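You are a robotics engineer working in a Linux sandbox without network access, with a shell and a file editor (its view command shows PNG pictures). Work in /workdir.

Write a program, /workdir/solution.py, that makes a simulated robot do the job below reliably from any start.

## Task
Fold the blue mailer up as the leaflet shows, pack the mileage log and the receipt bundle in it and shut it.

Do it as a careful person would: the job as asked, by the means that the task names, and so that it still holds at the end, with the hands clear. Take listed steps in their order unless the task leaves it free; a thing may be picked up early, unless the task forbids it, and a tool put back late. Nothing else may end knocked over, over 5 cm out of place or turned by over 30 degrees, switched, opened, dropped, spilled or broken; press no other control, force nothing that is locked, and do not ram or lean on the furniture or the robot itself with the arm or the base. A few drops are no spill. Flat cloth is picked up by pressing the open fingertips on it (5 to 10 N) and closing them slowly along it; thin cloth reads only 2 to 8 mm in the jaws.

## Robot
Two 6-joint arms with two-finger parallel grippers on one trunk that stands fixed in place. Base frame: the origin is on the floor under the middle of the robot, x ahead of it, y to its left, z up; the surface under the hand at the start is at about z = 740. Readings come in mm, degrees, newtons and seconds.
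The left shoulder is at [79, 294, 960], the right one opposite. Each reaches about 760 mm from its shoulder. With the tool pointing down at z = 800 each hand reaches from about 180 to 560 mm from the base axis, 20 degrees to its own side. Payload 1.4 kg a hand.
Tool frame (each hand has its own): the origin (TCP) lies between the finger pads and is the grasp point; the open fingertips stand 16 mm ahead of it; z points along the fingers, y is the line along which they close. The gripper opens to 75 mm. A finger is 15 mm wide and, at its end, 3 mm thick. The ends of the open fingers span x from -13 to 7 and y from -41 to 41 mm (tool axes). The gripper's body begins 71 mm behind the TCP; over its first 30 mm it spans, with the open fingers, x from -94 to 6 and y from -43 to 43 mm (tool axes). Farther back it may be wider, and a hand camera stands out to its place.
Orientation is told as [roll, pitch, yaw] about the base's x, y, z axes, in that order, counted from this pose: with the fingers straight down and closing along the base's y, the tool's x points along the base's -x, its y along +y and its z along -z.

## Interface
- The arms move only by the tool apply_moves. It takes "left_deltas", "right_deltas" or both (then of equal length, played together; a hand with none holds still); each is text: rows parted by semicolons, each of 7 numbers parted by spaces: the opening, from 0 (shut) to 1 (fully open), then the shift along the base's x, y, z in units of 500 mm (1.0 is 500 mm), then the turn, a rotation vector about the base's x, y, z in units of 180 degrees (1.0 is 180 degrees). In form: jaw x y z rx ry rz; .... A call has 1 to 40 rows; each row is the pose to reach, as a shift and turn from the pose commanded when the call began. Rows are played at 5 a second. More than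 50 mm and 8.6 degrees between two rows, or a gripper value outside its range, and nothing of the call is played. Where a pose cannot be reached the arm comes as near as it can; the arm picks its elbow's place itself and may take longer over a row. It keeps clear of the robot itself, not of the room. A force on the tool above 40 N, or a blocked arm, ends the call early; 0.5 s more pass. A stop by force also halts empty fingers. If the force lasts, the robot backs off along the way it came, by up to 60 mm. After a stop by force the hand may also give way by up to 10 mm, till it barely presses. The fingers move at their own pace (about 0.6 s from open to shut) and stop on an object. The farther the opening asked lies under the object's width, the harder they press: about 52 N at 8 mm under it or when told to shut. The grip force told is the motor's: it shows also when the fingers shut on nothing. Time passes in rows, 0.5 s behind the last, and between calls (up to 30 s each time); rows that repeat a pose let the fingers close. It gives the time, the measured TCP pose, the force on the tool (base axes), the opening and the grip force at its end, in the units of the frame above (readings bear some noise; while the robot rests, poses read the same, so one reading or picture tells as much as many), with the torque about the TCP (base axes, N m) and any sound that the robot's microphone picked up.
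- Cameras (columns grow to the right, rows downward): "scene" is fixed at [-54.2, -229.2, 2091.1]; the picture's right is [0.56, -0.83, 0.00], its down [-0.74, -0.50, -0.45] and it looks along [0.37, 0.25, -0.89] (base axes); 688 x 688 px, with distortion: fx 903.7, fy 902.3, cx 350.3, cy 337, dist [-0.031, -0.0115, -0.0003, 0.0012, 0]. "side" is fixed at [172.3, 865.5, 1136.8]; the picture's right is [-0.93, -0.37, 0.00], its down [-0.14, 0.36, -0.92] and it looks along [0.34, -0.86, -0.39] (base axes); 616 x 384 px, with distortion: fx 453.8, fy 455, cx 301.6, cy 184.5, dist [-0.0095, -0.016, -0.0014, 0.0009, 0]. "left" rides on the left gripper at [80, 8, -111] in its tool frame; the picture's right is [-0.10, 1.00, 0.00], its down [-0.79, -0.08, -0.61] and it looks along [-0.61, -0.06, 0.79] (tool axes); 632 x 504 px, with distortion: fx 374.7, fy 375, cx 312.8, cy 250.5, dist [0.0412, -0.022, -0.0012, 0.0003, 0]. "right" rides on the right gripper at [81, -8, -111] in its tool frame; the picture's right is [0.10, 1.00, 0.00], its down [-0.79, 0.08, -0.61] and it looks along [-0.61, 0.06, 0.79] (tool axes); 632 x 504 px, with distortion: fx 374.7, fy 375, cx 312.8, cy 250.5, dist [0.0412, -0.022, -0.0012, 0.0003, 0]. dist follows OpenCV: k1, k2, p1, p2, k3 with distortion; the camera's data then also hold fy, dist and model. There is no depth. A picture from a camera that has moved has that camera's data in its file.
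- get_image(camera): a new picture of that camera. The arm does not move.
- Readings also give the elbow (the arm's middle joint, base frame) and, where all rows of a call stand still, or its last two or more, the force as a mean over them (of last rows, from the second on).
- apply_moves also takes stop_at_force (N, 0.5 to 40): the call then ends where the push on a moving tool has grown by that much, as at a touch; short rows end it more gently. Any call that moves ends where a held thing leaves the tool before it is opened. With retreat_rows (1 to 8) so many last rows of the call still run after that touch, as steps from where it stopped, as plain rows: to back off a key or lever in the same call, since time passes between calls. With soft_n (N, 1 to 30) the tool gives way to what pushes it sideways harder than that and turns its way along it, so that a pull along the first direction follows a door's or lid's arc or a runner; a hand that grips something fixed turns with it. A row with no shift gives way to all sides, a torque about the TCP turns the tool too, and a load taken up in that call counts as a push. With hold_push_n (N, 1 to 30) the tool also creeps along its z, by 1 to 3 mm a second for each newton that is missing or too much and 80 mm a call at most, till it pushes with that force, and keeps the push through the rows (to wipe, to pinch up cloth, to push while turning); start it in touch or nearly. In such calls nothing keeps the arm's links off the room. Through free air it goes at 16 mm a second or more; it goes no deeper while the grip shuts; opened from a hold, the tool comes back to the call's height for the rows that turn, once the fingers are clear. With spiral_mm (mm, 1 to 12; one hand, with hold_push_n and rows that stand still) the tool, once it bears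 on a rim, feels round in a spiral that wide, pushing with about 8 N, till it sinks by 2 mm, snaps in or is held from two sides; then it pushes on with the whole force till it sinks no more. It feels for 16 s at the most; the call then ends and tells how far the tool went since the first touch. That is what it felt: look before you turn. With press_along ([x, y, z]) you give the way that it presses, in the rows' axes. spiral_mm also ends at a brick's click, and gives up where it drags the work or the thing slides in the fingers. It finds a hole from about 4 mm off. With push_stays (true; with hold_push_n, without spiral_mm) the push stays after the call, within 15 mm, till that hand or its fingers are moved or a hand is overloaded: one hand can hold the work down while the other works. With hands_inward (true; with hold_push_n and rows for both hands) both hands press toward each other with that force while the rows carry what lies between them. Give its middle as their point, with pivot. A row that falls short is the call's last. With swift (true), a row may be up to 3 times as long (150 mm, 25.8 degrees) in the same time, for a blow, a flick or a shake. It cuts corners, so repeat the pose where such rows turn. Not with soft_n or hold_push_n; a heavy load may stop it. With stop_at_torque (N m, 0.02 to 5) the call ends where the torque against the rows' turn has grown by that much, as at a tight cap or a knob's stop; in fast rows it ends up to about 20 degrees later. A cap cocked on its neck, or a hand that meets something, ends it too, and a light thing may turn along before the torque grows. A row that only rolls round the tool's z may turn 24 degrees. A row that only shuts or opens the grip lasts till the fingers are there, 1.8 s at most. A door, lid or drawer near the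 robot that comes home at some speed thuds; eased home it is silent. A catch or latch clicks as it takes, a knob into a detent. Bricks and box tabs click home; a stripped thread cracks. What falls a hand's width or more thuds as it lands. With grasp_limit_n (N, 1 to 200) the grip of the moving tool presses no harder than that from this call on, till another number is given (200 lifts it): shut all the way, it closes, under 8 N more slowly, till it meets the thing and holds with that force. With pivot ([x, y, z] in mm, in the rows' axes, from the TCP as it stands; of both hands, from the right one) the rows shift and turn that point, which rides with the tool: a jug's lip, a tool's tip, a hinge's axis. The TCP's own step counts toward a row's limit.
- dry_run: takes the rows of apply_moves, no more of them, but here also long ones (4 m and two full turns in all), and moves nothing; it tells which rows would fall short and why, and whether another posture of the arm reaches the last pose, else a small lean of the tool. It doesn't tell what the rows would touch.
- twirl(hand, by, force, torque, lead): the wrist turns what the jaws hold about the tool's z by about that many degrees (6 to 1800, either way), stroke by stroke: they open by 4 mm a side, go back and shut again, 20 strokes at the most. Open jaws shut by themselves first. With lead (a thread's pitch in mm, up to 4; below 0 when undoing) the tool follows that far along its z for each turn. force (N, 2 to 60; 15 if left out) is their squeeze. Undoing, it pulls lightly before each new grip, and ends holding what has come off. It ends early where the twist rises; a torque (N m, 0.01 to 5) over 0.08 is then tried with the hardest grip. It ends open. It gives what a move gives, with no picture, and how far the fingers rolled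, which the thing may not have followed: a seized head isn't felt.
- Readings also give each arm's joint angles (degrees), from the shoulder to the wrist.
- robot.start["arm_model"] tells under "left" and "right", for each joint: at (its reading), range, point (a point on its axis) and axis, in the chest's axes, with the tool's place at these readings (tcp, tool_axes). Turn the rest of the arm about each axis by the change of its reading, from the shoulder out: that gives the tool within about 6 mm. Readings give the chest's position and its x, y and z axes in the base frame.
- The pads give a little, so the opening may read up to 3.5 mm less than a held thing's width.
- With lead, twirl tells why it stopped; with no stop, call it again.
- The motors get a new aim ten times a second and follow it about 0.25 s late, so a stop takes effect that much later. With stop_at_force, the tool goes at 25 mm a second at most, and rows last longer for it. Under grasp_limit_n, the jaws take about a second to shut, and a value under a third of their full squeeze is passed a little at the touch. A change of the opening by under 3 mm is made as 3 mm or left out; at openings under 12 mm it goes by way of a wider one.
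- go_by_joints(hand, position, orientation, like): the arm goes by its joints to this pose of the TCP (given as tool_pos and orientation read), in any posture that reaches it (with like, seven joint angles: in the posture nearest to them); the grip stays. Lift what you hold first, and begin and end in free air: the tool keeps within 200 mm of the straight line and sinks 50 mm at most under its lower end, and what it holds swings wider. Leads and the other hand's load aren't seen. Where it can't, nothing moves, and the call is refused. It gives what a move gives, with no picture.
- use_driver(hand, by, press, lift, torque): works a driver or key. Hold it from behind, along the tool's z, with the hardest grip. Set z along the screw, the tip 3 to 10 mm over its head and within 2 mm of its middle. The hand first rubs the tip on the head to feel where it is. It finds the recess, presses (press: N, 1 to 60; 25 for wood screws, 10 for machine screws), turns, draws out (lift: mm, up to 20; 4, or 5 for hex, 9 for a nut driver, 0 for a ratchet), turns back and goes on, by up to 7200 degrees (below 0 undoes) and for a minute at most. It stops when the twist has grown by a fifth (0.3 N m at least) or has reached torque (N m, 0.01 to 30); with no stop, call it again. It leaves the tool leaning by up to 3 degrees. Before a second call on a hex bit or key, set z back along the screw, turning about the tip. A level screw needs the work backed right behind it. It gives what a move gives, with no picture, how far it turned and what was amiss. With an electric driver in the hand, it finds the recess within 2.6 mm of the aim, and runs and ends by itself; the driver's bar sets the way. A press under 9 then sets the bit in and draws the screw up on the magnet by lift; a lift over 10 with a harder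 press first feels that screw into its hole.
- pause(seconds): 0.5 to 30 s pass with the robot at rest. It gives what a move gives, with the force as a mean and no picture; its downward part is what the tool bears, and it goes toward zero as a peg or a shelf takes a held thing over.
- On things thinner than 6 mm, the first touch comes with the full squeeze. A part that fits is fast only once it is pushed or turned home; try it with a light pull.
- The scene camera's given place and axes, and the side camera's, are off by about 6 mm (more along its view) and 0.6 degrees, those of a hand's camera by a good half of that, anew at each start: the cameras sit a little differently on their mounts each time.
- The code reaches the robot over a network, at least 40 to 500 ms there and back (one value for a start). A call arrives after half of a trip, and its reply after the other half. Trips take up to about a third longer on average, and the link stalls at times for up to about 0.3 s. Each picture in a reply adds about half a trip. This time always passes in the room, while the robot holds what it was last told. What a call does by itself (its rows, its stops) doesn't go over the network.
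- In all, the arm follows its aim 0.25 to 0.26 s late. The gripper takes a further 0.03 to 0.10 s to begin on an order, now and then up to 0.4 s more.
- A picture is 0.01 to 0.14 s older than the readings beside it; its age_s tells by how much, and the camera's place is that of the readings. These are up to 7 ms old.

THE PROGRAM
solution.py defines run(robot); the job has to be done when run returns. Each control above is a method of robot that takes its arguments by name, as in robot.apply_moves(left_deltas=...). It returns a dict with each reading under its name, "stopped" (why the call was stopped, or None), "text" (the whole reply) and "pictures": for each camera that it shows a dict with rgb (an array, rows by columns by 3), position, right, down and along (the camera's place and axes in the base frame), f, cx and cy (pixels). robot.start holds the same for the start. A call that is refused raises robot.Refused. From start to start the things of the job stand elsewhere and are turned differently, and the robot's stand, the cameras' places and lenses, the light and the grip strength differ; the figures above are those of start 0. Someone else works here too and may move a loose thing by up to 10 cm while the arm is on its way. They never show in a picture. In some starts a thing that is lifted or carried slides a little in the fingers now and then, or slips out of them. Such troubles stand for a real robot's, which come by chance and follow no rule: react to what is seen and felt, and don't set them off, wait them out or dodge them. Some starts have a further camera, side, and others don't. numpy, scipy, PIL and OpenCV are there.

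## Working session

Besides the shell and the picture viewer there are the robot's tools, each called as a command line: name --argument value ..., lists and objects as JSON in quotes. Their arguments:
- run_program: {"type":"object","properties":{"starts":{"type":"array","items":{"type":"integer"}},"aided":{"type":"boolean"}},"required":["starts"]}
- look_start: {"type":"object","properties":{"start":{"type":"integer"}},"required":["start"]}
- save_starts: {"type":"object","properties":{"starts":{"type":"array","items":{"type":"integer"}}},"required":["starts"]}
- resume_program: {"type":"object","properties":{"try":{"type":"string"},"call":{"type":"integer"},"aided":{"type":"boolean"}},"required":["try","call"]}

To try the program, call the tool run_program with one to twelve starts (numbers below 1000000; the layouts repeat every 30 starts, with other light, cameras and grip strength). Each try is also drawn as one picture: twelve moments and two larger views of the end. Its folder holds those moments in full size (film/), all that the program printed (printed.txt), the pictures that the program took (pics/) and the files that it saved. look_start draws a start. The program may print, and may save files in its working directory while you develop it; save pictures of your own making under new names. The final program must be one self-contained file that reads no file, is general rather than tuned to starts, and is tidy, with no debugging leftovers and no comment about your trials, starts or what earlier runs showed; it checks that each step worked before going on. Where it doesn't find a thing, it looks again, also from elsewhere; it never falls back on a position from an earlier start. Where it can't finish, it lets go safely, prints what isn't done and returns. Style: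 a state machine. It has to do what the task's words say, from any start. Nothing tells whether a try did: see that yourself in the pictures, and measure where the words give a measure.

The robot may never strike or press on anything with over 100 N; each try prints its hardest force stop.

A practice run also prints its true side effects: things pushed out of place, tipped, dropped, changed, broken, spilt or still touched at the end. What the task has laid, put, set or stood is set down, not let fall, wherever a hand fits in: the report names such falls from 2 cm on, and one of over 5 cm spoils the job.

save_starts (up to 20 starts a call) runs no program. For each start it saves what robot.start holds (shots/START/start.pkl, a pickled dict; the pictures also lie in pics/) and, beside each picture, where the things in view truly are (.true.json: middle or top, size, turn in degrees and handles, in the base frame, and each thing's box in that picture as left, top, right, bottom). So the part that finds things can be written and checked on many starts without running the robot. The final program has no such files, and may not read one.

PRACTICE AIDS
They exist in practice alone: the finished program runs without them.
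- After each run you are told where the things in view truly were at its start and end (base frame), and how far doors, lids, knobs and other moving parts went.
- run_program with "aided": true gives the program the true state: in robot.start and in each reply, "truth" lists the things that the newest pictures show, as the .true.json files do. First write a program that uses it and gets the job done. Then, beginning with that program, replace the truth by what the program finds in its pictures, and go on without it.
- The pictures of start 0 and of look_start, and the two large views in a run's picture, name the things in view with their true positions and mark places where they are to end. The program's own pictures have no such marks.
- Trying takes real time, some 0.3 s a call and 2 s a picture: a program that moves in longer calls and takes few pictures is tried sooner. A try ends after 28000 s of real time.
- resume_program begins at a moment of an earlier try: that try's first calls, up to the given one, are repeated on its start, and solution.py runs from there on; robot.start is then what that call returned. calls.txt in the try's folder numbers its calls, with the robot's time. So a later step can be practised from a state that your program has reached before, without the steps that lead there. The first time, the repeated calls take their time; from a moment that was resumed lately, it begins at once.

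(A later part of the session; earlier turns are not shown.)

View /workdir/pics/v.png

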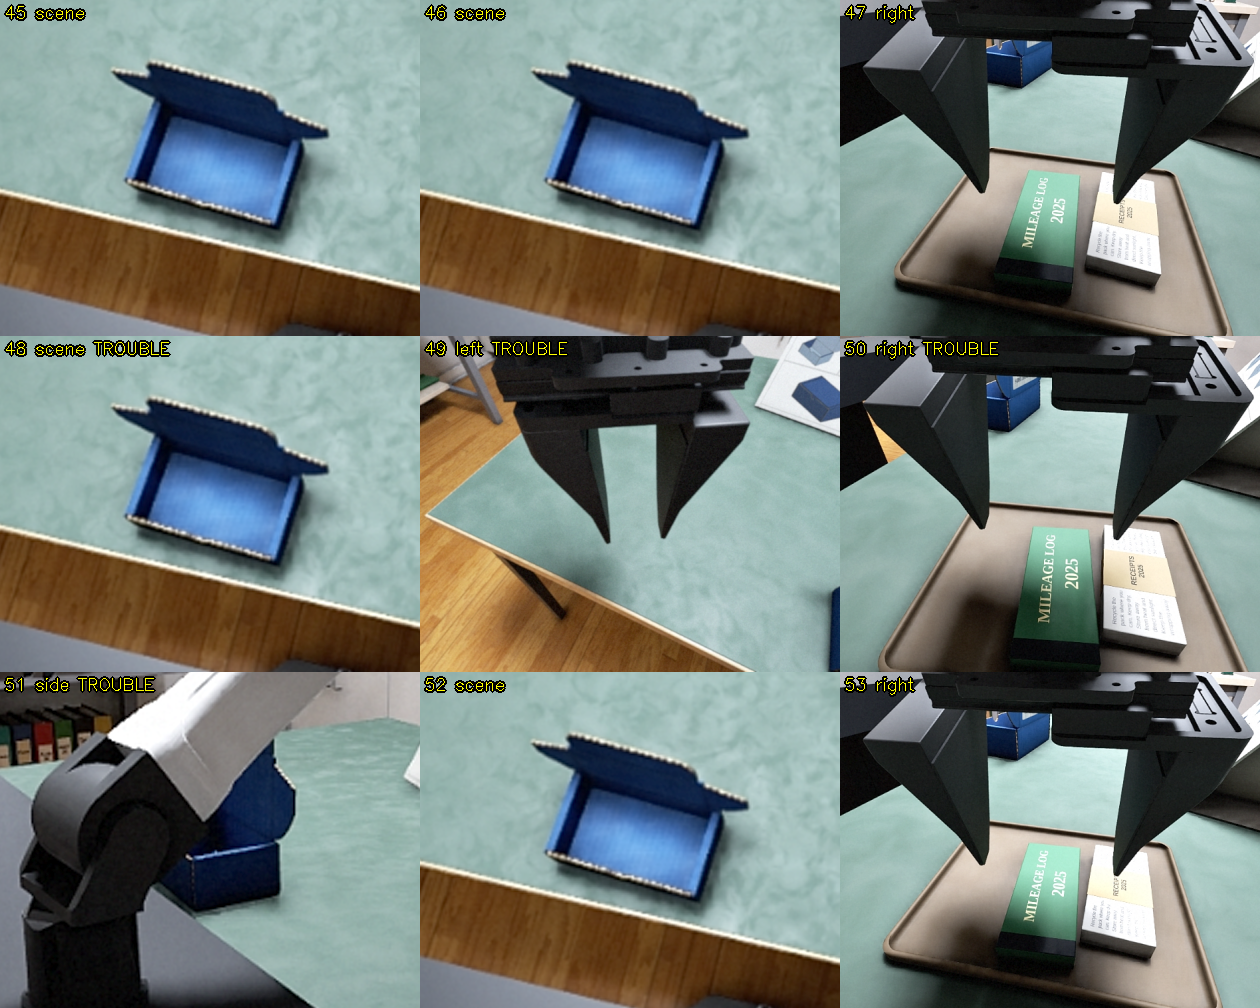

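```bash
cd /workdir; wc -l src/*.py; cat src/e_steps.py
```

```text
  165 src/a_geom.py
  147 src/b_mailer.py
  359 src/c_vision.py
   47 src/c_witems.py
  351 src/d_rig.py
  833 src/e_steps.py
  115 src/f_machine.py
 2017 total


# ---------------------------------------------------------------- finding and holding the mailer

LEAFLET_SLOPE = 0.65  # the leaflet behind the work leans back by this much for its height
# Where the mailer is put for each part of the work, so that both arms reach it and it is clear of the tray.
HANDOVER = frame(rot(EZ * 55) @ rot(EY * 6), [365, 130, 950])
LID_HANDOVER = frame(rot(EZ * 33) @ rot(EY * 13), [345, 168, 922])
ALOFT = frame(rot(EZ * 86) @ rot(EY * -5) @ rot(EX * 62), [395, 25, 1155])
EAR_PLACE = {'left': flat(372, 238, 10), 'right': flat(363, 254, -21)}
ROLL_PLACE = {'left': flat(370, 238, 4), 'right': flat(365, 150, 0)}
STRIP_OFFER = {'left': flat(360, 110, 12, TABLE + 90) @ about(-48 * EY, EX * 20),
               'right': flat(360, 190, -8, TABLE + 60) @ about(80 * EY, EX * -20)}
PACKING_PLACE = flat(343, 134, -3)
SHUTTING_PLACE = flat(395, 138, 9)
# The right hand on the base, and on the front wall as that lies flat; the hands at the sides of the lid as that lies flat.
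FROM_FRONT = aim([0, 0, 0], EX, x=-EY)[:3, :3]
FRONT_GRIP = aim([-WALL_X - 16, -48, CARD / 2], [cos(30), sin(30), 0], x=-EY)
FROM_SIDE = {'left': aim([0, 0, 0], [-sin(38), -cos(38), 0], x=EX)[:3, :3],
             'right': aim([0, 0, 0], [-sin(22), cos(22), 0], x=-EX)[:3, :3]}


def folded(name, angle):
    return unfolded({name: angle})[name]


class Holding(Rig):
    def viewpoints(self, hand):
        """The scene camera, and then a hand's camera from one place after another."""
        yield 'scene'
        for out in (310, 160, 440, 235, 375):
            way = Way(frame(lean(14, 180, SIDE[hand] * 135), [265, SIDE[hand] * out, 1000]), FULL_WIDTH)
            if self.reaches(hand, way) and self.route(hand, way):
                self.go(hand, way)
                yield hand

    def find_mailer(self):
        for camera in self.viewpoints('left'):
            picture, belief = self.picture(camera), self.belief.copy()
            pose = flat(350, 100, 0)
            for reach in (400, 60):
                pose = find_outline(picture, belief.camera(picture), belief.angles(), pose[:3, 3], reach)
            belief.lay_mailer(8, 3, pose)
            belief, seen = belief.after(picture, 8 if camera == 'scene' else 25)
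            if seen.met > max(25, 0.55 * seen.due):
                self.belief = belief
                return
        raise Trouble('the mailer is nowhere to be seen')

    def calibrate(self):
        """Learns where hands and cameras truly are, from views of the flat blank."""
        behind = grid((-40, 560), (0, 280))
        leaflet = max(self.card()[:, 0].max() + 10, 480)
        self.room = np.c_[leaflet + LEAFLET_SLOPE * behind[:, 1], behind + [0, TABLE]]
        base = self.belief.mailer()
        over = flat(np.clip(base[0, 3], 300, 360), base[1, 3], heading(base[:3, 0]) / 2)
        for hand, s in SIDE.items():
            views = 0
            for place, z, x in (((10, s * 20, 170), (0, -s * 0.15, -1), (-0.3, s, 0)),
                                ((30, s * 70, 110), (0.1, -s * 0.1, -1), (-1, s * 0.3, 0)),
                                ((-10, s * 30, 90), (0, -s * 0.5, -1), (0, s, 0))):
                self.go_any(hand, [Way(over @ aim(np.add(place, [0, s * 60 * k, 0]), np.add(z, [0.4 * k, -s * k, 0]), x=x))
                                   for k in (0, 0.2, 0.4, 0.6, 0.8, 1)])
                picture = self.picture(hand)
                self.belief.see_fingertips(picture)
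                belief, seen = self.belief.first_fit(picture)
                if seen.share() > 0.65:
                    self.belief, views = belief, views + 1
            self.park(hand)
            if views < 2:
                raise Lost(f'the {hand} camera does not show the blank where it should be')
        if self.belief.fit(self.picture('scene'), 4).share() < 0.75:
            raise Lost('the blank has been moved')

    def tip_on_mailer(self, hand, point=TIP):
        return put(inv(self.belief.mailer()) @ self.tool(hand), point)

    def lid(self):
        return self.belief.mailer() @ unfolded(self.belief.angles())['lid']

    def held_at(self, place, front=90):
        """The way of the hand that carries the mailer, with the base at a place."""
        return Way(place @ unfolded({'front wall': front})[self.belief.root] @ inv(self.held))

    def press_down(self):
        """The hand that has put the mailer on the table keeps it there."""
        way = self.goal[self.holder]
        if self.holder == 'left':
            self.grip('left', 16)
            self.grip('left', 0)
        self.move(hold=1, **{self.holder: [pressing(way, -8 * EZ)]})
        self.belief.expect('front wall', 89, 1.5)
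        self.belief.lay_mailer(4, 2)
        self.held = None

    def shift(self, place, panel='base'):
        self.relax(self.holder)
        self.carry_with(self.holder, panel)
        self.move(**{self.holder: [self.held_at(pose) for pose in
                                   (frame(p=8 * EZ) @ self.belief.mailer(), frame(p=8 * EZ) @ place, place)]})

    def let_go(self, hand, width=30, back=70):
        self.relax(hand)
        self.grip(hand, max(width, self.told[hand].width))
        if self.holder == hand:
            self.carry_with(None)
            self.belief.lay_mailer(3, 2)
        ways = [drawn_back(self.goal[hand], length) for length in range(10, back + 1, 10)]
        self.move(**{hand: [self.goal[hand], *itertools.takewhile(lambda way: self.reaches(hand, way, 1.5), ways)][-1:]})

    def take_by_slot(self):
        """Puts the left fingertips into a tab's slot and spreads them."""
        def clear(R):
            return hand_gap(self.at([0, SLOT_Y, -5], R).pose, 0, TRUNK) > 25

        def tap(y):
            way = self.at([-1, y, CARD + 1.3], R, 0)
            self.move(step=6, hold=1, left=[raised(way, 7), way, pressing(way, -5 * EZ)])
            return self.tip_on_mailer('left')[2]

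        R = next(filter(clear, (lean(tilt, 0, 180) for tilt in range(10, 40))), lean(40, 0, 180))
        self.go('left', self.at([0, SLOT_Y, 28], R, 0))
        self.belief.lay_mailer(2, 1)
        self.look('scene')
        self.look('left')
        level = tap(68)
        for off in (0, 1, -1, 2, -2, 3, -3, 4, -4, 5, -5):
            if tap(SLOT_Y + 1 + off) < level - 1.6:
                # The push has to go on growing while the fingers spread, or the arm lets it off.
                self.move(hold=1, left=[pressing(self.goal['left'], -13 * EZ)])
                self.move(hold=4, left=[pressing(self.goal['left']._replace(width=12), -14 * EZ)])
                if self.width('left') > 4:
                    raise Trouble('the fingertips slid out of the slot')
                return self.carry_with('left')
        raise Trouble('the fingertips do not find the slot')

    def lift_blank(self):
        """Draws the blank out from under the trunk with its far end raised, clear of the leaflet."""
        start, near = self.belief.mailer(), self.card()[:, 0].min()
        out = max(0, 188 - near)
        tilt = 9 + out / 9

        def tipped(angle, ahead, height):
            return frame(p=[ahead, 0, height]) @ about([near, 0, TABLE], -angle * EY) @ start

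        self.carry(tipped(0, 0, 6), tipped(tilt / 2, out / 4, 16), tipped(tilt, out, 20), step=8)
        self.carry(tipped(tilt, out, 60), tipped(5, 205 - near, 150), HANDOVER, step=15, turn=4)

    def pinch_base(self):
        self.belief.loosen(Belief.PLACE, [2, 2, 2, 2, 2, 1])
        self.look('left')
        self.move(step=30, right=[self.at([-130, -30, 25], FROM_FRONT, 50), self.at([-120, 0, CARD / 2], FROM_FRONT, 50)])
        self.move(hold=1, right=[self.at([x, 0, CARD / 2], FROM_FRONT, 24) for x in (-50, -26)])
        self.pinch('right')
        self.carry_with('right')

    def leave_slot(self):
        """The fingertips are wedged in the slot: rocking pries them out."""
        way = self.goal['left']
        for angle in (16, 24, 32, 40):
            self.move(step=6, hold=1, left=[raised(way._replace(pose=way.pose @ about(TIP, EX * angle)), angle / 2.4)])
            if self.width('left') > 5:
                return self.move(left=[drawn_back(self.goal['left'], 30)])
        raise Trouble('the fingertips stay in the slot')

    def pinch_lid(self):
        """The left fingers reach across the wing onto the lid."""
        grip = frame(FROM_SIDE['left'], [138, 50, CARD / 2] - FROM_SIDE['left'] @ TIP)
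        self.go('left', drawn_back(Way(self.lid() @ grip, 36), 95))
        self.look('scene')
        self.look('left')
        self.move(step=10, hold=1, left=[Way(self.lid() @ grip)])
        self.pinch('left')
        self.carry_with('left', 'lid')

    def pinch_front(self):
        """The right fingers reach down the front wall of the finished tray."""
        R = lean(15, -90, -90)
        self.go('right', self.at([-56, -62, 85], R, 36))
        self.look('scene')
        self.look('right')
        self.move(step=10, hold=1, right=[self.at([-55, -52, 50], R), self.at([-53, -45, 24], R), self.at([-WALL_X, -42, 11], R, 20)])
        self.pinch('right')
        self.carry_with('right', 'base')

    def astride(self, hand, height, width, tilt=27):
        """The fingers astride a side wall."""
        return self.at([-16 - 0.6 * (27 - tilt) + 0.3 * max(0, 25 - height), SIDE[hand] * EAR_Y, height], lean(tilt, 180, 180), width)

    # The holds that the steps ask for.

    def hold_base(self):
        """The right hand holds the base in the air, from the front. It stands ready, for the slot's hold doesn't last."""
        lies_flat = self.belief.angle('back wall') < 25
        self.go('right', Way((HANDOVER if lies_flat else LID_HANDOVER) @ frame(FROM_FRONT, [-146, -170, 140]), 50))
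        if lies_flat:
            self.take_by_slot()
            self.lift_blank()
            self.pinch_base()
            self.leave_slot()
        else:
            self.pinch_lid()
            self.carry_with('left', 'base')
            self.carry(frame(p=30 * EZ) @ self.belief.mailer(), flat(345, 140, 25, TABLE + 45), LID_HANDOVER, step=15, turn=4)
            self.pinch_base()
            self.grip('left', 36)
            self.carry(self.belief.mailer() @ frame(p=-90 * EY))

    def hold_front_wall(self):
        """The right hand holds the loose front wall upright, with the base on the table."""
        def way(width):
            return Way(self.belief.mailer() @ folded('front wall', self.belief.angle('front wall')) @ FRONT_GRIP, width)

        if not self.holder:
            self.go('right', drawn_back(way(40), 75))
            self.measure('right', 'front wall', 50, 65, 80)
            self.move(step=10, hold=1, right=[way(30)])
            self.pinch('right')
            self.carry_with('right', 'front wall')
            self.shift(EAR_PLACE['left'], 'front wall')
        else:
            self.move(step=15, turn=4, right=[self.held_at(frame(p=height * EZ) @ EAR_PLACE['left'], front)
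                                              for height, front in ((130, 56), (55, 56), (10, 78), (0, 90))])
        self.press_down()
        self.look('scene')

    def hold_left_wall(self):
        """The left hand holds the finished left wall, with the base on the table."""
        self.go('left', self.astride('left', 85, 34, 19))
        self.look('left')
        self.move(hold=1, left=[self.astride('left', 70, 34, 19), self.astride('left', 25, 34, 19)])
        self.pinch('left', 4)
        relieved = self.holder
        self.carry_with('left', 'base')
        if relieved:
            self.let_go('right', 24)
            self.park('right')
        self.shift(EAR_PLACE['right'])
        self.press_down()
        self.look('scene')

    def stand_at(self, place):
        self.park(*(hand for hand in HANDS if hand != self.holder))
        if np.any(np.greater(apart(self.belief.mailer(), place), (16, 7))):
            if not self.holder:
                self.pinch_front()
            self.shift(place)
        if self.holder:
            self.let_go(self.holder)
            self.park(*HANDS)
        self.look('scene')

    def stand_to_pack(self):
        self.stand_at(PACKING_PLACE)

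    def stand_to_shut(self):
        self.stand_at(SHUTTING_PLACE)

    def hold_lid(self):
        self.stand_to_pack()
        self.pinch_lid()
        self.move(left=[pressing(self.goal['left'], -3 * EZ)])

    def hold_front(self):
        self.stand_to_pack()
        self.pinch_front()
        self.move(hold=1, right=[pressing(self.goal['right'], -8 * EZ)])

    # Getting clear after a trouble.

    def withdraw(self, hand):
        """Takes a hand out of whatever it is at, and parks it."""
        if hand == 'right' and self.load:
            self.put_back()
        with contextlib.suppress(Trouble):
            if hand_gap(self.tool(hand), self.width(hand), self.card()) < 20 or hand == self.holder:
                self.let_go(hand, 20, 90)
        self.park(hand)

    def put_back(self):
        item, picked = self.load
        self.move(step=20, right=[raised(self.goal['right'], max(0, picked.pose[2, 3] + 100 - self.goal['right'].pose[2, 3])),
                                  raised(picked, 100)])
        self.move(step=8, hold=1, right=[picked])
        self.grip('right', item.breadth + 14)
        self.load = None
        self.move(right=[raised(self.goal['right'], 70)])

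    def lay_down(self):
        """Brings the carried mailer as near to the table as the hand can take it and still draw out."""
        hand = self.holder
        self.carry_with(hand, 'base')
        height, places = self.belief.mailer()[2, 3], []
        if height > TABLE + 12:
            points = np.vstack([card_points(self.belief.angles()), put(inv(self.held), hand_points(20))])
            for pitch, yaw, x in itertools.product((0, 15, 30, 40), (0, 20), (330, 365)):
                place = flat(x, 150, yaw) @ frame(rot(EY * pitch))
                far, _, up = put(place, points).T
                lowest = TABLE + np.max(TABLE + np.maximum(0, far - self.room[:, 0].min() - 20) / LEAFLET_SLOPE - up)
                places += [flat(x, 150, yaw, z) @ frame(rot(EY * pitch)) for z in np.arange(lowest, height, 20)]
            for place in sorted(places, key=lambda place: place[2, 3]):
                ways = [raised(self.held_at(place), min(height - place[2, 3], 100)), self.held_at(place)]
                if all(self.reaches(hand, way) for way in (drawn_back(ways[1]._replace(width=60), 90), *ways)):
                    self.move(step=15, turn=4, **{hand: ways})
                    break
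        if hand == 'left' and self.told['left'].width > self.width('left') + 5:
            self.leave_slot()
        elif self.belief.mailer()[2, 3] > TABLE + 12:
            self.grip(hand, 60)


# ---------------------------------------------------------------- folding the walls
< truncated lines 322-551 >
...in widths:
                if self.locked(hand):
                    return
                self.move(**{hand: [Way(self.goal[hand].pose, 14), self.astride(hand, 36, 14)]})
                self.move(hold=2, **{hand: [self.astride(hand, 36, width)]})
                self.move(step=3, hold=1, **{hand: [thrusting(self.astride(hand, height, width), 8) for height in (33, 16)]})
            if self.locked(hand):
                return

    def locked(self, hand):
        return self.clicks > self.clicks_before.setdefault(hand, self.clicks)

    def press_wall_top(self, hand):
        s = SIDE[hand]
        self.grip(hand, 16)
        top = self.at([-24, s * 78, 58], lean(17, 180, 180 + s * 28), 0)
        self.move(**{hand: [self.astride(hand, 45, 26), self.astride(hand, 74, 26), raised(top, 16)]}, hold=2)
        self.move(step=6, hold=2, **{hand: [top, thrusting(top, 16)]})
        self.move(**{hand: [top, raised(top, 16)]})

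    def lock_wall(self, hand):
        """Rolls the strip over the ears, till its tab clicks into the slot."""
        if not self.locked(hand):
            if hand == 'left':
                self.ease_front_wall()
            self.roll_strip(hand)
            self.seat_tab(hand)
            self.press_wall_top(hand)
        if self.locked(hand):
            self.expect_strip(hand, (90, 93, 87), 1)
            for name in (hand + ' front ear', hand + ' back ear', 'back wall'):
                self.belief.expect(name, 90, 1.5)
        return self.locked(hand)


# ---------------------------------------------------------------- packing

ABOVE = np.array([-14.0, 0, 66])


def viewing(pose, end):
    """Up from an item and back toward the hand's camera, so that all of it shows."""
    return pose @ frame(p=[-28 * end, 0, 60])


class Packing(Folding):
    def in_mailer(self, level, end, off=(0, 0, 0)):
        """Where an item is let go: leaning to the front, so that the fingers stay clear of the lid."""
        return self.belief.mailer() @ frame(rot(EY * -12) @ rot(EZ * 90 * end), np.add([8, 0, CARD + level + 9], off))

    def plan_grip(self, pose, level):
        """A grip (the tool in the item's frame) with which the right hand reaches both the item and the mailer."""
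        for cant, tilt, camera in itertools.product((0, 5, -5, 10, -10), (15, 5, 25, -5, 35), (0, 180)):
            grip = frame(rot(EX * cant) @ lean(tilt, camera, camera), [0, 0, 3 + abs(cant) / 3]) @ frame(p=-TIP)
            end = 1 if camera else -1
            poses = [pose, frame(p=70 * EZ) @ pose, viewing(pose, end), self.in_mailer(level, end), self.in_mailer(0, end, ABOVE)]
            if all(self.reaches('right', Way(pose @ grip, 70), 8) for pose in poses):
                return grip, end
        raise Trouble('the right hand cannot reach the item')

    def see_item(self, camera, item, near, reach, least, yaws=range(0, 360, 4)):
        picture = self.picture(camera)
        pose, fit = find_item(picture, self.belief.camera(picture), item, near, reach, yaws)
        return pose if fit > least else None

    def seen_grip(self, item, grip):
        """The grip as the hand's camera shows it, for the item may have slid lengthwise. It hangs a little low."""
        assumed = self.tool('right') @ inv(grip)
        pose = self.see_item('right', item, assumed @ frame(p=-5 * EZ), 26, 0.22, (0, 180))
        return grip if pose is None else frame(p=-(inv(assumed) @ pose)[0, 3] * EX) @ grip

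    def locate(self, item):
        for camera in self.viewpoints('right'):
            pose = self.see_item(camera, item, flat(430, -200, 0, TABLE + TRAY), 320, item.least)
            if pose is not None:
                return pose

    def pick(self, item, pose, level):
        """Returns the grip and which way round the item is to go in."""
        for _ in range(5):
            if pose is None:
                raise Trouble(f'the {item.name} is nowhere to be seen')
            grip, end = self.plan_grip(pose, level)
            self.go('right', Way(viewing(pose, end) @ grip, FULL_WIDTH))
            aimed, pose = pose, self.see_item('right', item, pose, 110, item.least)
            if pose is None:
                pose = self.locate(item)
                continue
            if pose[:3, 0] @ aimed[:3, 0] < 0:
                pose = pose @ flat(0, 0, 180, 0)
            if max(apart(pose, aimed)) < 15:
                break
        else:
            raise Trouble(f'the {item.name} is not where it was seen')
        way = Way(pose @ grip)
        self.move(step=8, hold=1, right=[raised(way, 35), way])
        self.grip('right', item.breadth - 5)
        if self.reading['right_gripper_force'] < 8 or abs(self.width('right') - item.breadth) > 6:
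            self.grip('right', FULL_WIDTH)
            self.move(right=[raised(way, 70)])
            raise Trouble(f'the fingers do not have the {item.name}')
        self.load = item, way
        grip = frame(p=(inv(pose) @ (self.tool('right') - way.pose))[:3, 3] * [1, 0, 1]) @ grip
        self.move(step=12, right=[raised(way, 70)])
        return grip, end

    def lies_inside(self, item, level):
        return self.see_item('right', item, frame(p=(CARD + level) * EZ) @ self.belief.mailer(), 30, item.least_packed) is not None

    def pack(self, item, level):
        pose = self.locate(item)
        if item.name in self.put_in and (pose is None or apart(pose, self.belief.mailer())[0] < 45):
            return True
        grip, end = self.pick(item, pose, level)
        above = Way(self.in_mailer(0, end, ABOVE) @ grip)
        self.move(step=25, right=[Way(self.in_mailer(0, end, ABOVE - 200 * EY) @ grip)])
        self.look('scene')
        self.move(step=25, hold=1, right=[above])
        self.look('right')
        grip = self.seen_grip(item, grip)
        self.move(step=6, hold=1, right=[Way(self.in_mailer(0, end, ABOVE) @ grip), Way(self.in_mailer(level, end) @ grip)])
        self.load = None
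        self.put_in.add(item.name)
        self.grip('right', item.breadth + 5)
        self.move(step=8, hold=1, right=[above])
        packed = self.lies_inside(item, level)
        self.park('right')
        return packed


# ---------------------------------------------------------------- the lid

# How the hands are turned in the lid's frame, and for each flap the point of its crease about which they work.
FROM_TOP = aim([0, 0, 0], [-cos(35), sin(35), 0], x=-EY)[:3, :3]
SHUTTING = aim([0, 0, 0], [-cos(25), -sin(25), 0], x=EY)[:3, :3]
LID_FOLDS = {'tuck flap': (FROM_TOP, np.array([TUCK_X, -12, CARD / 2]), 40),
             **{hand + ' lid wing': (FROM_SIDE[hand], np.array([145, s * WING_Y, CARD / 2]), 33) for hand, s in SIDE.items()}}


class Shutting(Packing):
    def round_crease(self, name, angle, behind):
        """One fingertip on a flap of the lid at a fold angle, the other so far behind the lid."""
        R, spot, lever = LID_FOLDS[name]
        along, inward = fold_axes(name, angle)
        tip = spot + lever * along - CARD / 2 * inward
        width = max(tip[2] + behind, 6)
        return Way(self.lid() @ frame(R, tip - R @ pad(np.sign(R[2, 1]), width)), width)

    def fingertip(self, hand, name):
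        """The pushing finger's tip from a flap's crease: along the flat flap and off it."""
        R, spot, _ = LID_FOLDS[name]
        tip = put(inv(self.lid()) @ self.tool(hand), pad(np.sign(R[2, 1]), self.width(hand))) - spot
        return np.array([tip @ PANELS[name].out, tip[2]])

    def push_flap(self, hand, name, angle, behind, force):
        """The force lags the aim: ahead of the flap it would make the fingertip slide toward the crease."""
        way = self.round_crease(name, angle, behind)
        finger = pad(np.sign(LID_FOLDS[name][0][2, 1]), way.width)
        push = self.lid()[:3, :3] @ (force * fold_axes(name, angle - 15)[1] * [1, 1, behind > 0])
        bracing = self.goal[self.holder]
        reaction = (push * [-1, -1, 0], put(inv(bracing.pose) @ way.pose, finger))
        self.move(step=12, hold=1, **{hand: [way._replace(loads=[(push, finger)])],
                                      self.holder: [bracing._replace(loads=[*bracing.loads[:1], reaction])]})

    def push_round(self, hand, name, most):
        """Pushes a flap round, step by step as it follows. Returns the force that this takes."""
        self.go(hand, drawn_back(self.round_crease(name, -25, 0), 50))
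        self.look(hand)
        self.push_flap(hand, name, -25, 0, 0)
        angle, lever, extra = 0, LID_FOLDS[name][2], 0
        for _ in range(16):
            target = min(angle + 22, most + 12)
            force = crease_moment(name, 90) / np.clip(lever, 26, 45) + extra
            self.push_flap(hand, name, target, 14, force)
            angle, lever = heading(self.fingertip(hand, name)), norm(self.fingertip(hand, name))
            extra = np.clip(extra + (target - angle) / 22, -1.5, 2)
            self.belief.expect(name, 0.6 * angle, 8)
            if angle > most:
                return force
        raise Trouble(f'the {name} does not fold')

    def fold_wing(self, hand):
        """A wing has to stay square to the lid: it is squeezed toward the lid and springs back."""
        name = hand + ' lid wing'
        force = self.push_round(hand, name, 120)
        self.push_flap(hand, name, 138, 6, force)
        self.push_flap(hand, name, 150, 0, force)
        self.grip(hand, CARD - 0.47 * self.fingertip(hand, name)[0])
        self.wait(SETTING_TIME)
        self.push_flap(hand, name, 130, 5, force / 2)
        self.push_flap(hand, name, 85, 10, 0)
        self.move(step=10, **{hand: [drawn_back(self.goal[hand], 50)]})
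        self.belief.expect(name, 91, 5)
        self.measure(hand, name, 72, 50, 10)
        return self.belief.angle(name) > 78

    def fold_tuck(self):
        """The tuck flap is folded no farther than need be: its spring is what keeps the lid shut."""
        self.push_round('right', 'tuck flap', 82)
        self.wait(SETTING_TIME)
        self.push_flap('right', 'tuck flap', 45, 14, 0)
        self.move(step=10, right=[drawn_back(self.goal['right'], 50)])
        self.belief.expect('tuck flap', 58, 8)
        self.measure('right', 'tuck flap', 35, 10)
        return self.belief.angle('tuck flap') > 32

    def astride_tuck(self, lid, tuck, slant=20, behind=0, gap=0, extra=0):
        """With the lid this far shut: one fingertip on the tuck flap, the other on or behind the lid."""
        along, inward = fold_axes('tuck flap', tuck)
        tip = [TUCK_X, 20, CARD / 2] + 34 * along - (CARD / 2 + gap) * inward
        R, width = rot(EY * slant) @ SHUTTING, tip[2] / cos(slant) + behind
        pose = self.belief.mailer() @ unfolded({'back wall': 90, 'lid': lid})['lid']
        push = pose[:3, :3] @ (blend({0: (-3.5, 0, 0.3), 35: (-3.5, 0, 2), 60: (-2.8, 0, 2)}, lid) + extra * EZ)
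        return Way(pose @ frame(R, tip - R @ pad(-1, width)), width, [] if gap else [(push, TIP)])

    def felt_lid(self):
        """How far lid and tuck flap are folded, by the fingertips that lie on them."""
        rear, front = (self.tip_on_mailer('left', pad(finger, self.width('left'))) for finger in (1, -1))
        out = rear - [WALL_X, 0, CARD / 2 + WALL_H]
        lid = heading([out[2], -out[0]]) + math.degrees(CARD / 2 / norm(out[::2]))
        out = put(inv(unfolded({'back wall': 90, 'lid': lid})['lid']), front) - [TUCK_X, 0, CARD / 2]
        return lid, heading(out[::2]) + math.degrees(CARD / 2 / norm(out[::2]))

    def on_lid(self, lid, tilt, width, force):
        """The rear fingertip on the lid."""
        R = rot(EY * (lid - tilt)) @ SHUTTING
        pose = unfolded({'back wall': 90, 'lid': lid})['lid'] @ frame(R, [LID_X + 60, 20, 0] - R @ pad(1, width))
        return pressing(Way(self.belief.mailer() @ pose, width), -force * EZ)

    def watch_lid(self, lid, tuck):
        """Returns the angles as seen. The belief is left with those that they would spring back to."""
        self.belief.lay_mailer(4, 2)
        self.belief.expect('lid', lid, 4)
        self.belief.expect('tuck flap', tuck, 6)
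        self.belief.fit(self.picture('right'), 25)
        lid, tuck = self.belief.angle('lid'), self.belief.angle('tuck flap')
        self.belief.expect('lid', 0.6 * lid, 10)
        self.belief.expect('tuck flap', 75, 8)
        return lid, tuck

    def view_lid(self):
        """How far the lid is shut, as seen from the side, past the shut fingers."""
        self.go('right', self.at([-68, -190, 154], lean(40, -66, -66), 0))
        picture = self.picture('right')
        self.belief.lay_mailer(4, 2)
        self.belief.fit(picture, 25)
        lid = find_lid(picture, inv(self.belief.camera(picture)) @ self.belief.mailer(), self.belief.angles())
        self.belief.expect('lid', lid, 3)
        return lid

    def enter_tuck(self):
        """Turns the lid down with the tuck flap held just so far in that it passes the front wall."""
        self.go('right', self.at([-65, -175, 70], lean(30, -105, -105), 60))
        self.look('right')
        self.go('left', drawn_back(self.astride_tuck(self.belief.angle('lid'), self.belief.angle('tuck flap'), 8, 14), 35))
        self.look('left')
        lid, tuck = self.belief.angle('lid'), self.belief.angle('tuck flap')
        target, fold, extra = min(lid + 10, 40), 122, 0
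        self.move(step=8, hold=1, left=[self.astride_tuck(lid, tuck, 8, 14, 4), self.astride_tuck(min(lid + 3, 45), 85, 16, 10),
                                       self.astride_tuck(target - 2, 105, 20, 5), self.astride_tuck(target, fold)])
        for _ in range(14):
            lid, tuck = self.watch_lid(*self.felt_lid())
            if lid > 64:
                return
            fold += 0.6 * (np.clip(tuck, 115, 123) - tuck)
            extra = np.clip(extra + (target - lid + 2) / 20, -1, 2)
            if lid < 38 or tuck > 110:
                target = min(target + 9, lid + 14, 66)
            self.move(step=6, turn=4, hold=1, left=[self.astride_tuck(target, fold, extra=extra)])
        raise Trouble('the lid does not come down')

    def press_lid(self):
        self.move(step=6, turn=4, hold=1, left=[self.on_lid(68, 30, 42, 4), self.on_lid(70, 8, 56, 4)])
        self.move(step=5, turn=4, hold=2, left=[self.on_lid(80, 3, 56, 6), self.on_lid(90, 0, 56, 10)])
        self.wait(2 * SETTING_TIME)
        way = self.on_lid(90, 0, 56, 0)
        self.move(step=2, left=[way, raised(way, 16)])
        self.move(left=[raised(way, 60)])
        for name in ('lid', 'tuck flap'):
            self.belief.expect(name, 90, 3)

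    def shut_lid(self):
        """A lid that stays more than two thirds shut has its tuck flap inside, and needs only pressing."""
        if self.belief.angle('lid') < 8 or self.view_lid() < 62:
            self.enter_tuck()
        else:
            self.go('left', raised(self.on_lid(68, 30, 42, 0), 30))
        self.press_lid()
        self.park('left')
        shut = self.view_lid() > 85
        self.park('right')
        return shut
```

```bash
cd /workdir; sed -n 320,556p src/e_steps.py
```

```text
    ('right', 'front'): ({0: (33, -70, -84), 60: (42, -87, -94), 155: (40, -89, -84)}, (-27, 32), 148)}


def front_wall_pose(angle):
    """Where the front wall is held while the base is turned up against it by this angle."""
    s = angle / 135
    return frame(rot(EZ * (44 + 22 * s)) @ rot(EY * (30 - 8 * s)) @ rot(EX * (33 + 16 * s)), [425, 40, 975])


class Folding(Holding):
    """A crease springs back by two fifths, so each is folded well past its place. The steps return whether they worked."""

    def present(self, pose):
        self.park('left')
        self.carry(pose, step=15, turn=4)
        self.belief.loosen(Belief.PLACE, [3, 3, 3, 2, 2, 2])

    def round_back_crease(self, place, angle, gap=0):
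        """One fingertip folds the back wall while the other comes to lie under the base, till the jaws squeeze both."""
        along, inward = fold_axes('back wall', angle)
        slope = np.interp(angle, [0, 110], [47, 12])
        upper = [WALL_X, 20, CARD / 2] + 44 * along - (CARD / 2 + gap) * inward
        width = (upper[2] + np.interp(angle, [0, 90, 125, 138], [25, 14, 10, 0])) / cos(slope)
        push = place[:3, :3] @ inward * np.interp(angle, [0, 15, 130, 145], [0, 6, 6, 3]) * (gap == 0)
        pose = place @ aim(upper, [-cos(slope), 0, sin(slope)], x=-EY, at=pad(1, width))
        return (Way(pose, width, [(push, pad(1, width))]),
                self.goal['right']._replace(loads=[(-push, put(self.held, upper))]))

    def turn_back_wall(self, place, angles, gap=0):
        """Returns the place to aim at next, which makes up for how far the arms gave way."""
        left, right = zip(*[self.round_back_crease(place, angle, gap) for angle in angles])
        self.move(left=left, right=right, step=12, turn=6, hold=1)
        lag = put(self.belief.mailer() @ inv(place) @ left[-1].pose, TIP) - put(self.tool('left'), TIP)
        return frame(p=0.7 * lag) @ place

    def fold_back_wall(self):
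        self.present(ALOFT)
        self.look('scene')
        self.go('left', drawn_back(self.round_back_crease(self.belief.mailer(), 0, 14)[0], 45))
        self.look('left')
        place = start = self.belief.mailer()
        self.turn_back_wall(place, (0,), 14)
        for angles in ((0, 15, 30), (45, 60), (75, 90), (105, 115), (130,), (138,), (148,)):
            place = self.turn_back_wall(place, angles)
            self.belief.expect('back wall', 0.6 * angles[-1], 8)
        for _ in range(2):
            lever = WALL_X - self.tip_on_mailer('left', pad(1, self.width('left')))[0]
            self.grip('left', 2 + lever * 0.5)
        self.wait(SETTING_TIME)
        self.turn_back_wall(place, (140, 125), 1)
        self.turn_back_wall(start, (110, 95, 85), 8)
        self.belief.expect('back wall', 87, 6)
        for hand in HANDS:
            self.belief.expect(hand + ' back ear', -28, 8)
        self.move(left=[drawn_back(self.goal['left'], 70)])
        self.present(front_wall_pose(0))
        self.measure('scene', 'back wall', 75, 60, 45, 25, 5)
        return self.belief.angle('back wall') > 65

    def strip_way(self, hand, outer, place=None, y=133, width=0, slant=20):
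        """A hand that pinches the side strip from its end."""
        s, place = SIDE[hand], self.belief.mailer() if place is None else place
        grip = aim([-16, s * y, CARD / 2], [sin(slant), -s * cos(slant), 0], x=-EX)
        return Way(place @ folded(hand + ' outer wall', outer) @ grip, width)

    def turn_front_wall(self, angles, strip):
        self.move(step=12, turn=5, right=[Way(front_wall_pose(a) @ inv(self.held)) for a in angles],
                  left=[Way(front_wall_pose(a) @ inv(folded('front wall', a)) @ strip) for a in angles])
        self.belief.expect('front wall', angles[-1], 5)

    def fold_front_wall(self):
        """The left hand takes the blank by its strip, the right one moves to the front wall, and they fold it between them."""
        self.present(front_wall_pose(0))
        self.look('scene')
        self.go('left', self.strip_way('left', 0, y=230, width=50, slant=0))
        self.look('left')
        self.move(step=10, hold=1, left=[self.strip_way('left', 0, y=y, width=width, slant=0) for y, width in ((185, 50), (135, 26))])
        self.pinch('left')
        self.hold = None
        self.carry_with('left')
        self.grip('right', 16)
        self.move(step=8, hold=1, right=[Way(self.belief.mailer() @ folded('front wall', self.belief.angle('front wall')) @ FRONT_GRIP)])
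        self.pinch('right')
        self.carry_with('right', 'front wall')
        strip = inv(self.belief.mailer()) @ self.goal['left'].pose
        self.turn_front_wall((10, 30, 50, 70, 90, 106), strip)
        self.wait(SETTING_TIME)
        self.turn_front_wall((80, 56), strip)
        self.belief.expect('back wall', 78, 6)
        self.grip('left', 30)
        self.move(step=15, left=[drawn_back(self.goal['left'], 90)])
        self.park('left')
        self.belief.loosen(Belief.PLACE, [3, 3, 3, 2, 2, 2])
        self.measure('scene', 'front wall', 45, 30, 10)
        return self.belief.angle('front wall') > 35

    def ear_way(self, hand, wall, angle, gap=0):
        leans, (up, out), _ = EAR_PUSHES[hand, wall]
        spot = [up + math.copysign(WALL_X, up), SIDE[hand] * (EAR_Y + out)]
        return self.against(f'{hand} {wall} ear', angle, spot, lean(*blend(leans, angle)), gap)

    def fold_ear(self, hand, wall):
        name = f'{hand} {wall} ear'
        self.go(hand, drawn_back(self.ear_way(hand, wall, self.belief.angle(name), 10), 35))
        self.look(hand)
        start = self.belief.angle(name)
        self.move(step=8, **{hand: [self.ear_way(hand, wall, start, 10)]
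                             + [self.ear_way(hand, wall, a) for a in np.linspace(start, EAR_PUSHES[hand, wall][2], 11)]})
        self.wait(SETTING_TIME)
        self.move(step=8, **{hand: [self.ear_way(hand, wall, 120), raised(self.ear_way(hand, wall, 85), 5),
                                    raised(self.ear_way(hand, wall, 85), 50)]})
        self.belief.expect(name, 92, 5)
        self.look(hand, [(name, 70), (name, 45), (name, start), ('back wall', self.belief.angle('back wall') - 8)])

    def fold_ears(self, hand):
        def loose():
            return [wall for wall in ('back', 'front') if self.belief.angle(f'{hand} {wall} ear') < 72]

        for wall in loose():
            self.fold_ear(hand, wall)
        self.park(hand)
        return not loose()

    def raise_strip(self, hand):
        """The other hand lifts the mailer to offer the strip, which is pinched and stood up as it is put back."""
        other, name, place = OTHER[hand], hand + ' outer wall', ROLL_PLACE[hand]
        self.relax(other)
        self.carry_with(other, 'front wall' if hand == 'left' else 'base')
        start = self.belief.mailer()
        self.move(hold=1, **{other: [self.held_at(frame(p=15 * EZ) @ start, 80), self.held_at(frame(p=70 * EZ) @ start, 58),
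                                     self.held_at(STRIP_OFFER[hand], 45)]})
        if hand == 'left':
            self.belief.expect('front wall', 50, 8)
        self.belief.loosen(Belief.PLACE, [4, 4, 4, 2, 2, 2])
        self.look('scene')
        outer = self.belief.angle(name)
        self.go(hand, self.strip_way(hand, outer, y=225, width=50))
        self.look(hand)
        here = self.belief.mailer()
        self.move(step=10, hold=1, **{hand: [self.strip_way(hand, outer, y=190, width=50), self.strip_way(hand, outer, width=24)]})
        self.pinch(hand)
        stages = [(between(here, place, 0.3), 55, 25), (frame(p=30 * EZ) @ place, 70, 55), (place, 78, 75), (place, 90, 88)]
        self.move(step=10, **{other: [self.held_at(pose, front) for pose, front, _ in stages],
                              hand: [self.strip_way(hand, angle, pose) for pose, _, angle in stages]})
        self.belief.expect(name, 40, 6)
        self.grip(hand, 30)
        self.move(step=15, **{hand: [drawn_back(self.goal[hand], 80)]})
        self.press_down()
        self.measure(hand, name, 20, 0)
        return self.belief.angle(name) > 22

    def right_back_wall(self):
        """Pushes the lid's left wing forward, so that the back wall stays nearly upright."""
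        def way(angle, gap=0):
            return self.against('left lid wing', 0, [155, 98], lean(38, 101, 192), gap, {'back wall': angle})

        start = self.belief.angle('back wall')
        self.go('left', drawn_back(way(start, 12), 45))
        self.move(step=10, hold=1, left=[way(start, 12)] + [way(a) for a in np.linspace(start, 100, 4)])
        self.move(step=15, left=[drawn_back(self.goal['left'], 60)])
        self.belief.expect('back wall', 89, 4)
        self.measure('left', 'back wall', 78)
        return self.belief.angle('back wall') > 81

    def roll_way(self, hand, outer, curl, width=None):
        """One fingertip curls the inner wall over while the other keeps the outer wall up."""
        s, top = SIDE[hand], min(92, max(curl / 2, curl - 12))
        poses = unfolded({hand + ' outer wall': outer, hand + ' wall top': top, hand + ' inner wall': curl - top})
        inner, wall = poses[hand + ' inner wall'], poses[hand + ' outer wall']
        upper = put(inner, [-16, s * (INNER_Y + 34), 0])
        lower = put(wall, [-16, s * (OUTER_Y + np.interp(curl, [110, 180], [42, 22])), 0])
        across = lower - upper
        slope = min(45, max(0, math.degrees(math.atan2(-across[2], s * across[1]))))
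        width = norm(across) if width is None else width
        way = self.at(upper, lean(slope, s * 90, 180) @ rot(EY * -27), width, pad(-s, width))
        push = np.interp(curl, [0, 25, 90, 150], [1.2, 3.5, 3.5, 2]) * (inner[:3, 2] * [0, curl < 90, 1])
        return pressing(way, self.belief.mailer()[:3, :3] @ push)

    def expect_strip(self, hand, angles, spread):
        for name, angle in zip(('outer wall', 'wall top', 'inner wall'), angles):
            self.belief.expect(f'{hand} {name}', angle, spread)

    def ease_front_wall(self):
        """A front wall that leans in at all stands in the way of the side's top."""
        mailer, way = self.belief.mailer(), self.goal['right']
        turn = mailer @ folded('front wall', 87 - self.belief.angle('front wall')) @ inv(mailer)
        self.move(hold=1, right=[way._replace(pose=turn @ way.pose)])
        self.belief.expect('front wall', 87, 1.5)

    def roll_strip(self, hand):
        """The strip is straight, or has sprung back from an earlier try. The outer wall has to be up before it is curled."""
        outer, top, inner = (self.belief.angle(f'{hand} {name}') for name in ('outer wall', 'wall top', 'inner wall'))
        if top + inner < 25:
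            start, outward = self.roll_way(hand, outer, top + inner, 30), self.belief.mailer()[:3, 1] * SIDE[hand]
            self.go(hand, shifted(start, 35 * outward + 25 * EZ))
            ways = [shifted(start, 20 * outward - 10 * EZ), start, self.roll_way(hand, 65, 10, 30), self.roll_way(hand, 88, 25, 45)]
        else:
            self.go(hand, drawn_back(self.roll_way(hand, outer, 70, 62), 40))
            self.look(hand)
            ways = [self.roll_way(hand, angle, 70, width) for angle, width in ((outer, 62), (70, 56), (90, None))]
        self.move(step=8, turn=4, hold=1, **{hand: ways + [self.roll_way(hand, 90, curl) for curl in (50, 75, 90, 105, 115)
                                                           if curl > top + inner - 35]})
        self.expect_strip(hand, (48, 52, 52), 8)
        self.wait(SETTING_TIME)
        self.move(step=8, turn=4, **{hand: [self.roll_way(hand, 90, curl) for curl in (135, 150)] + [self.astride(hand, 34, 24)]})
        if self.tip_on_mailer(hand)[2] > 44:
            raise Trouble('the fingers are not astride the wall')

    def flatten_wall(self, hand):
        """Squeezed low and on the way up, the inner wall rises enough for its tab to slide over the base."""
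        for _ in range(3):
            width = max(16, self.told[hand].width)
            self.move(step=6, hold=1, **{hand: [Way(self.goal[hand].pose, width), self.astride(hand, 18, width + 6)]})
            self.move(step=3, hold=2, **{hand: [self.astride(hand, 26, 14), self.astride(hand, 34, 6)]})
            if 7 < self.width(hand) < 11:
                return
        raise Trouble('the jaws do not flatten the wall')

    def seat_tab(self, hand):
        """The jaws stroke down the wall, closer each time, till the tab drops into its slot."""
        for widths in ((10, 9.3, 8.6), (9.6, 8.9, 8), (10.5, 9.2, 8.3)):
            self.flatten_wall(hand)
            for width in widths:
                if self.locked(hand):
                    return
                self.move(**{hand: [Way(self.goal[hand].pose, 14), self.astride(hand, 36, 14)]})
                self.move(hold=2, **{hand: [self.astride(hand, 36, width)]})
                self.move(step=3, hold=1, **{hand: [thrusting(self.astride(hand, height, width), 8) for height in (33, 16)]})
            if self.locked(hand):
                return

    def locked(self, hand):
        return self.clicks > self.clicks_before.setdefault(hand, self.clicks)

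    def press_wall_top(self, hand):
        s = SIDE[hand]
        self.grip(hand, 16)
```

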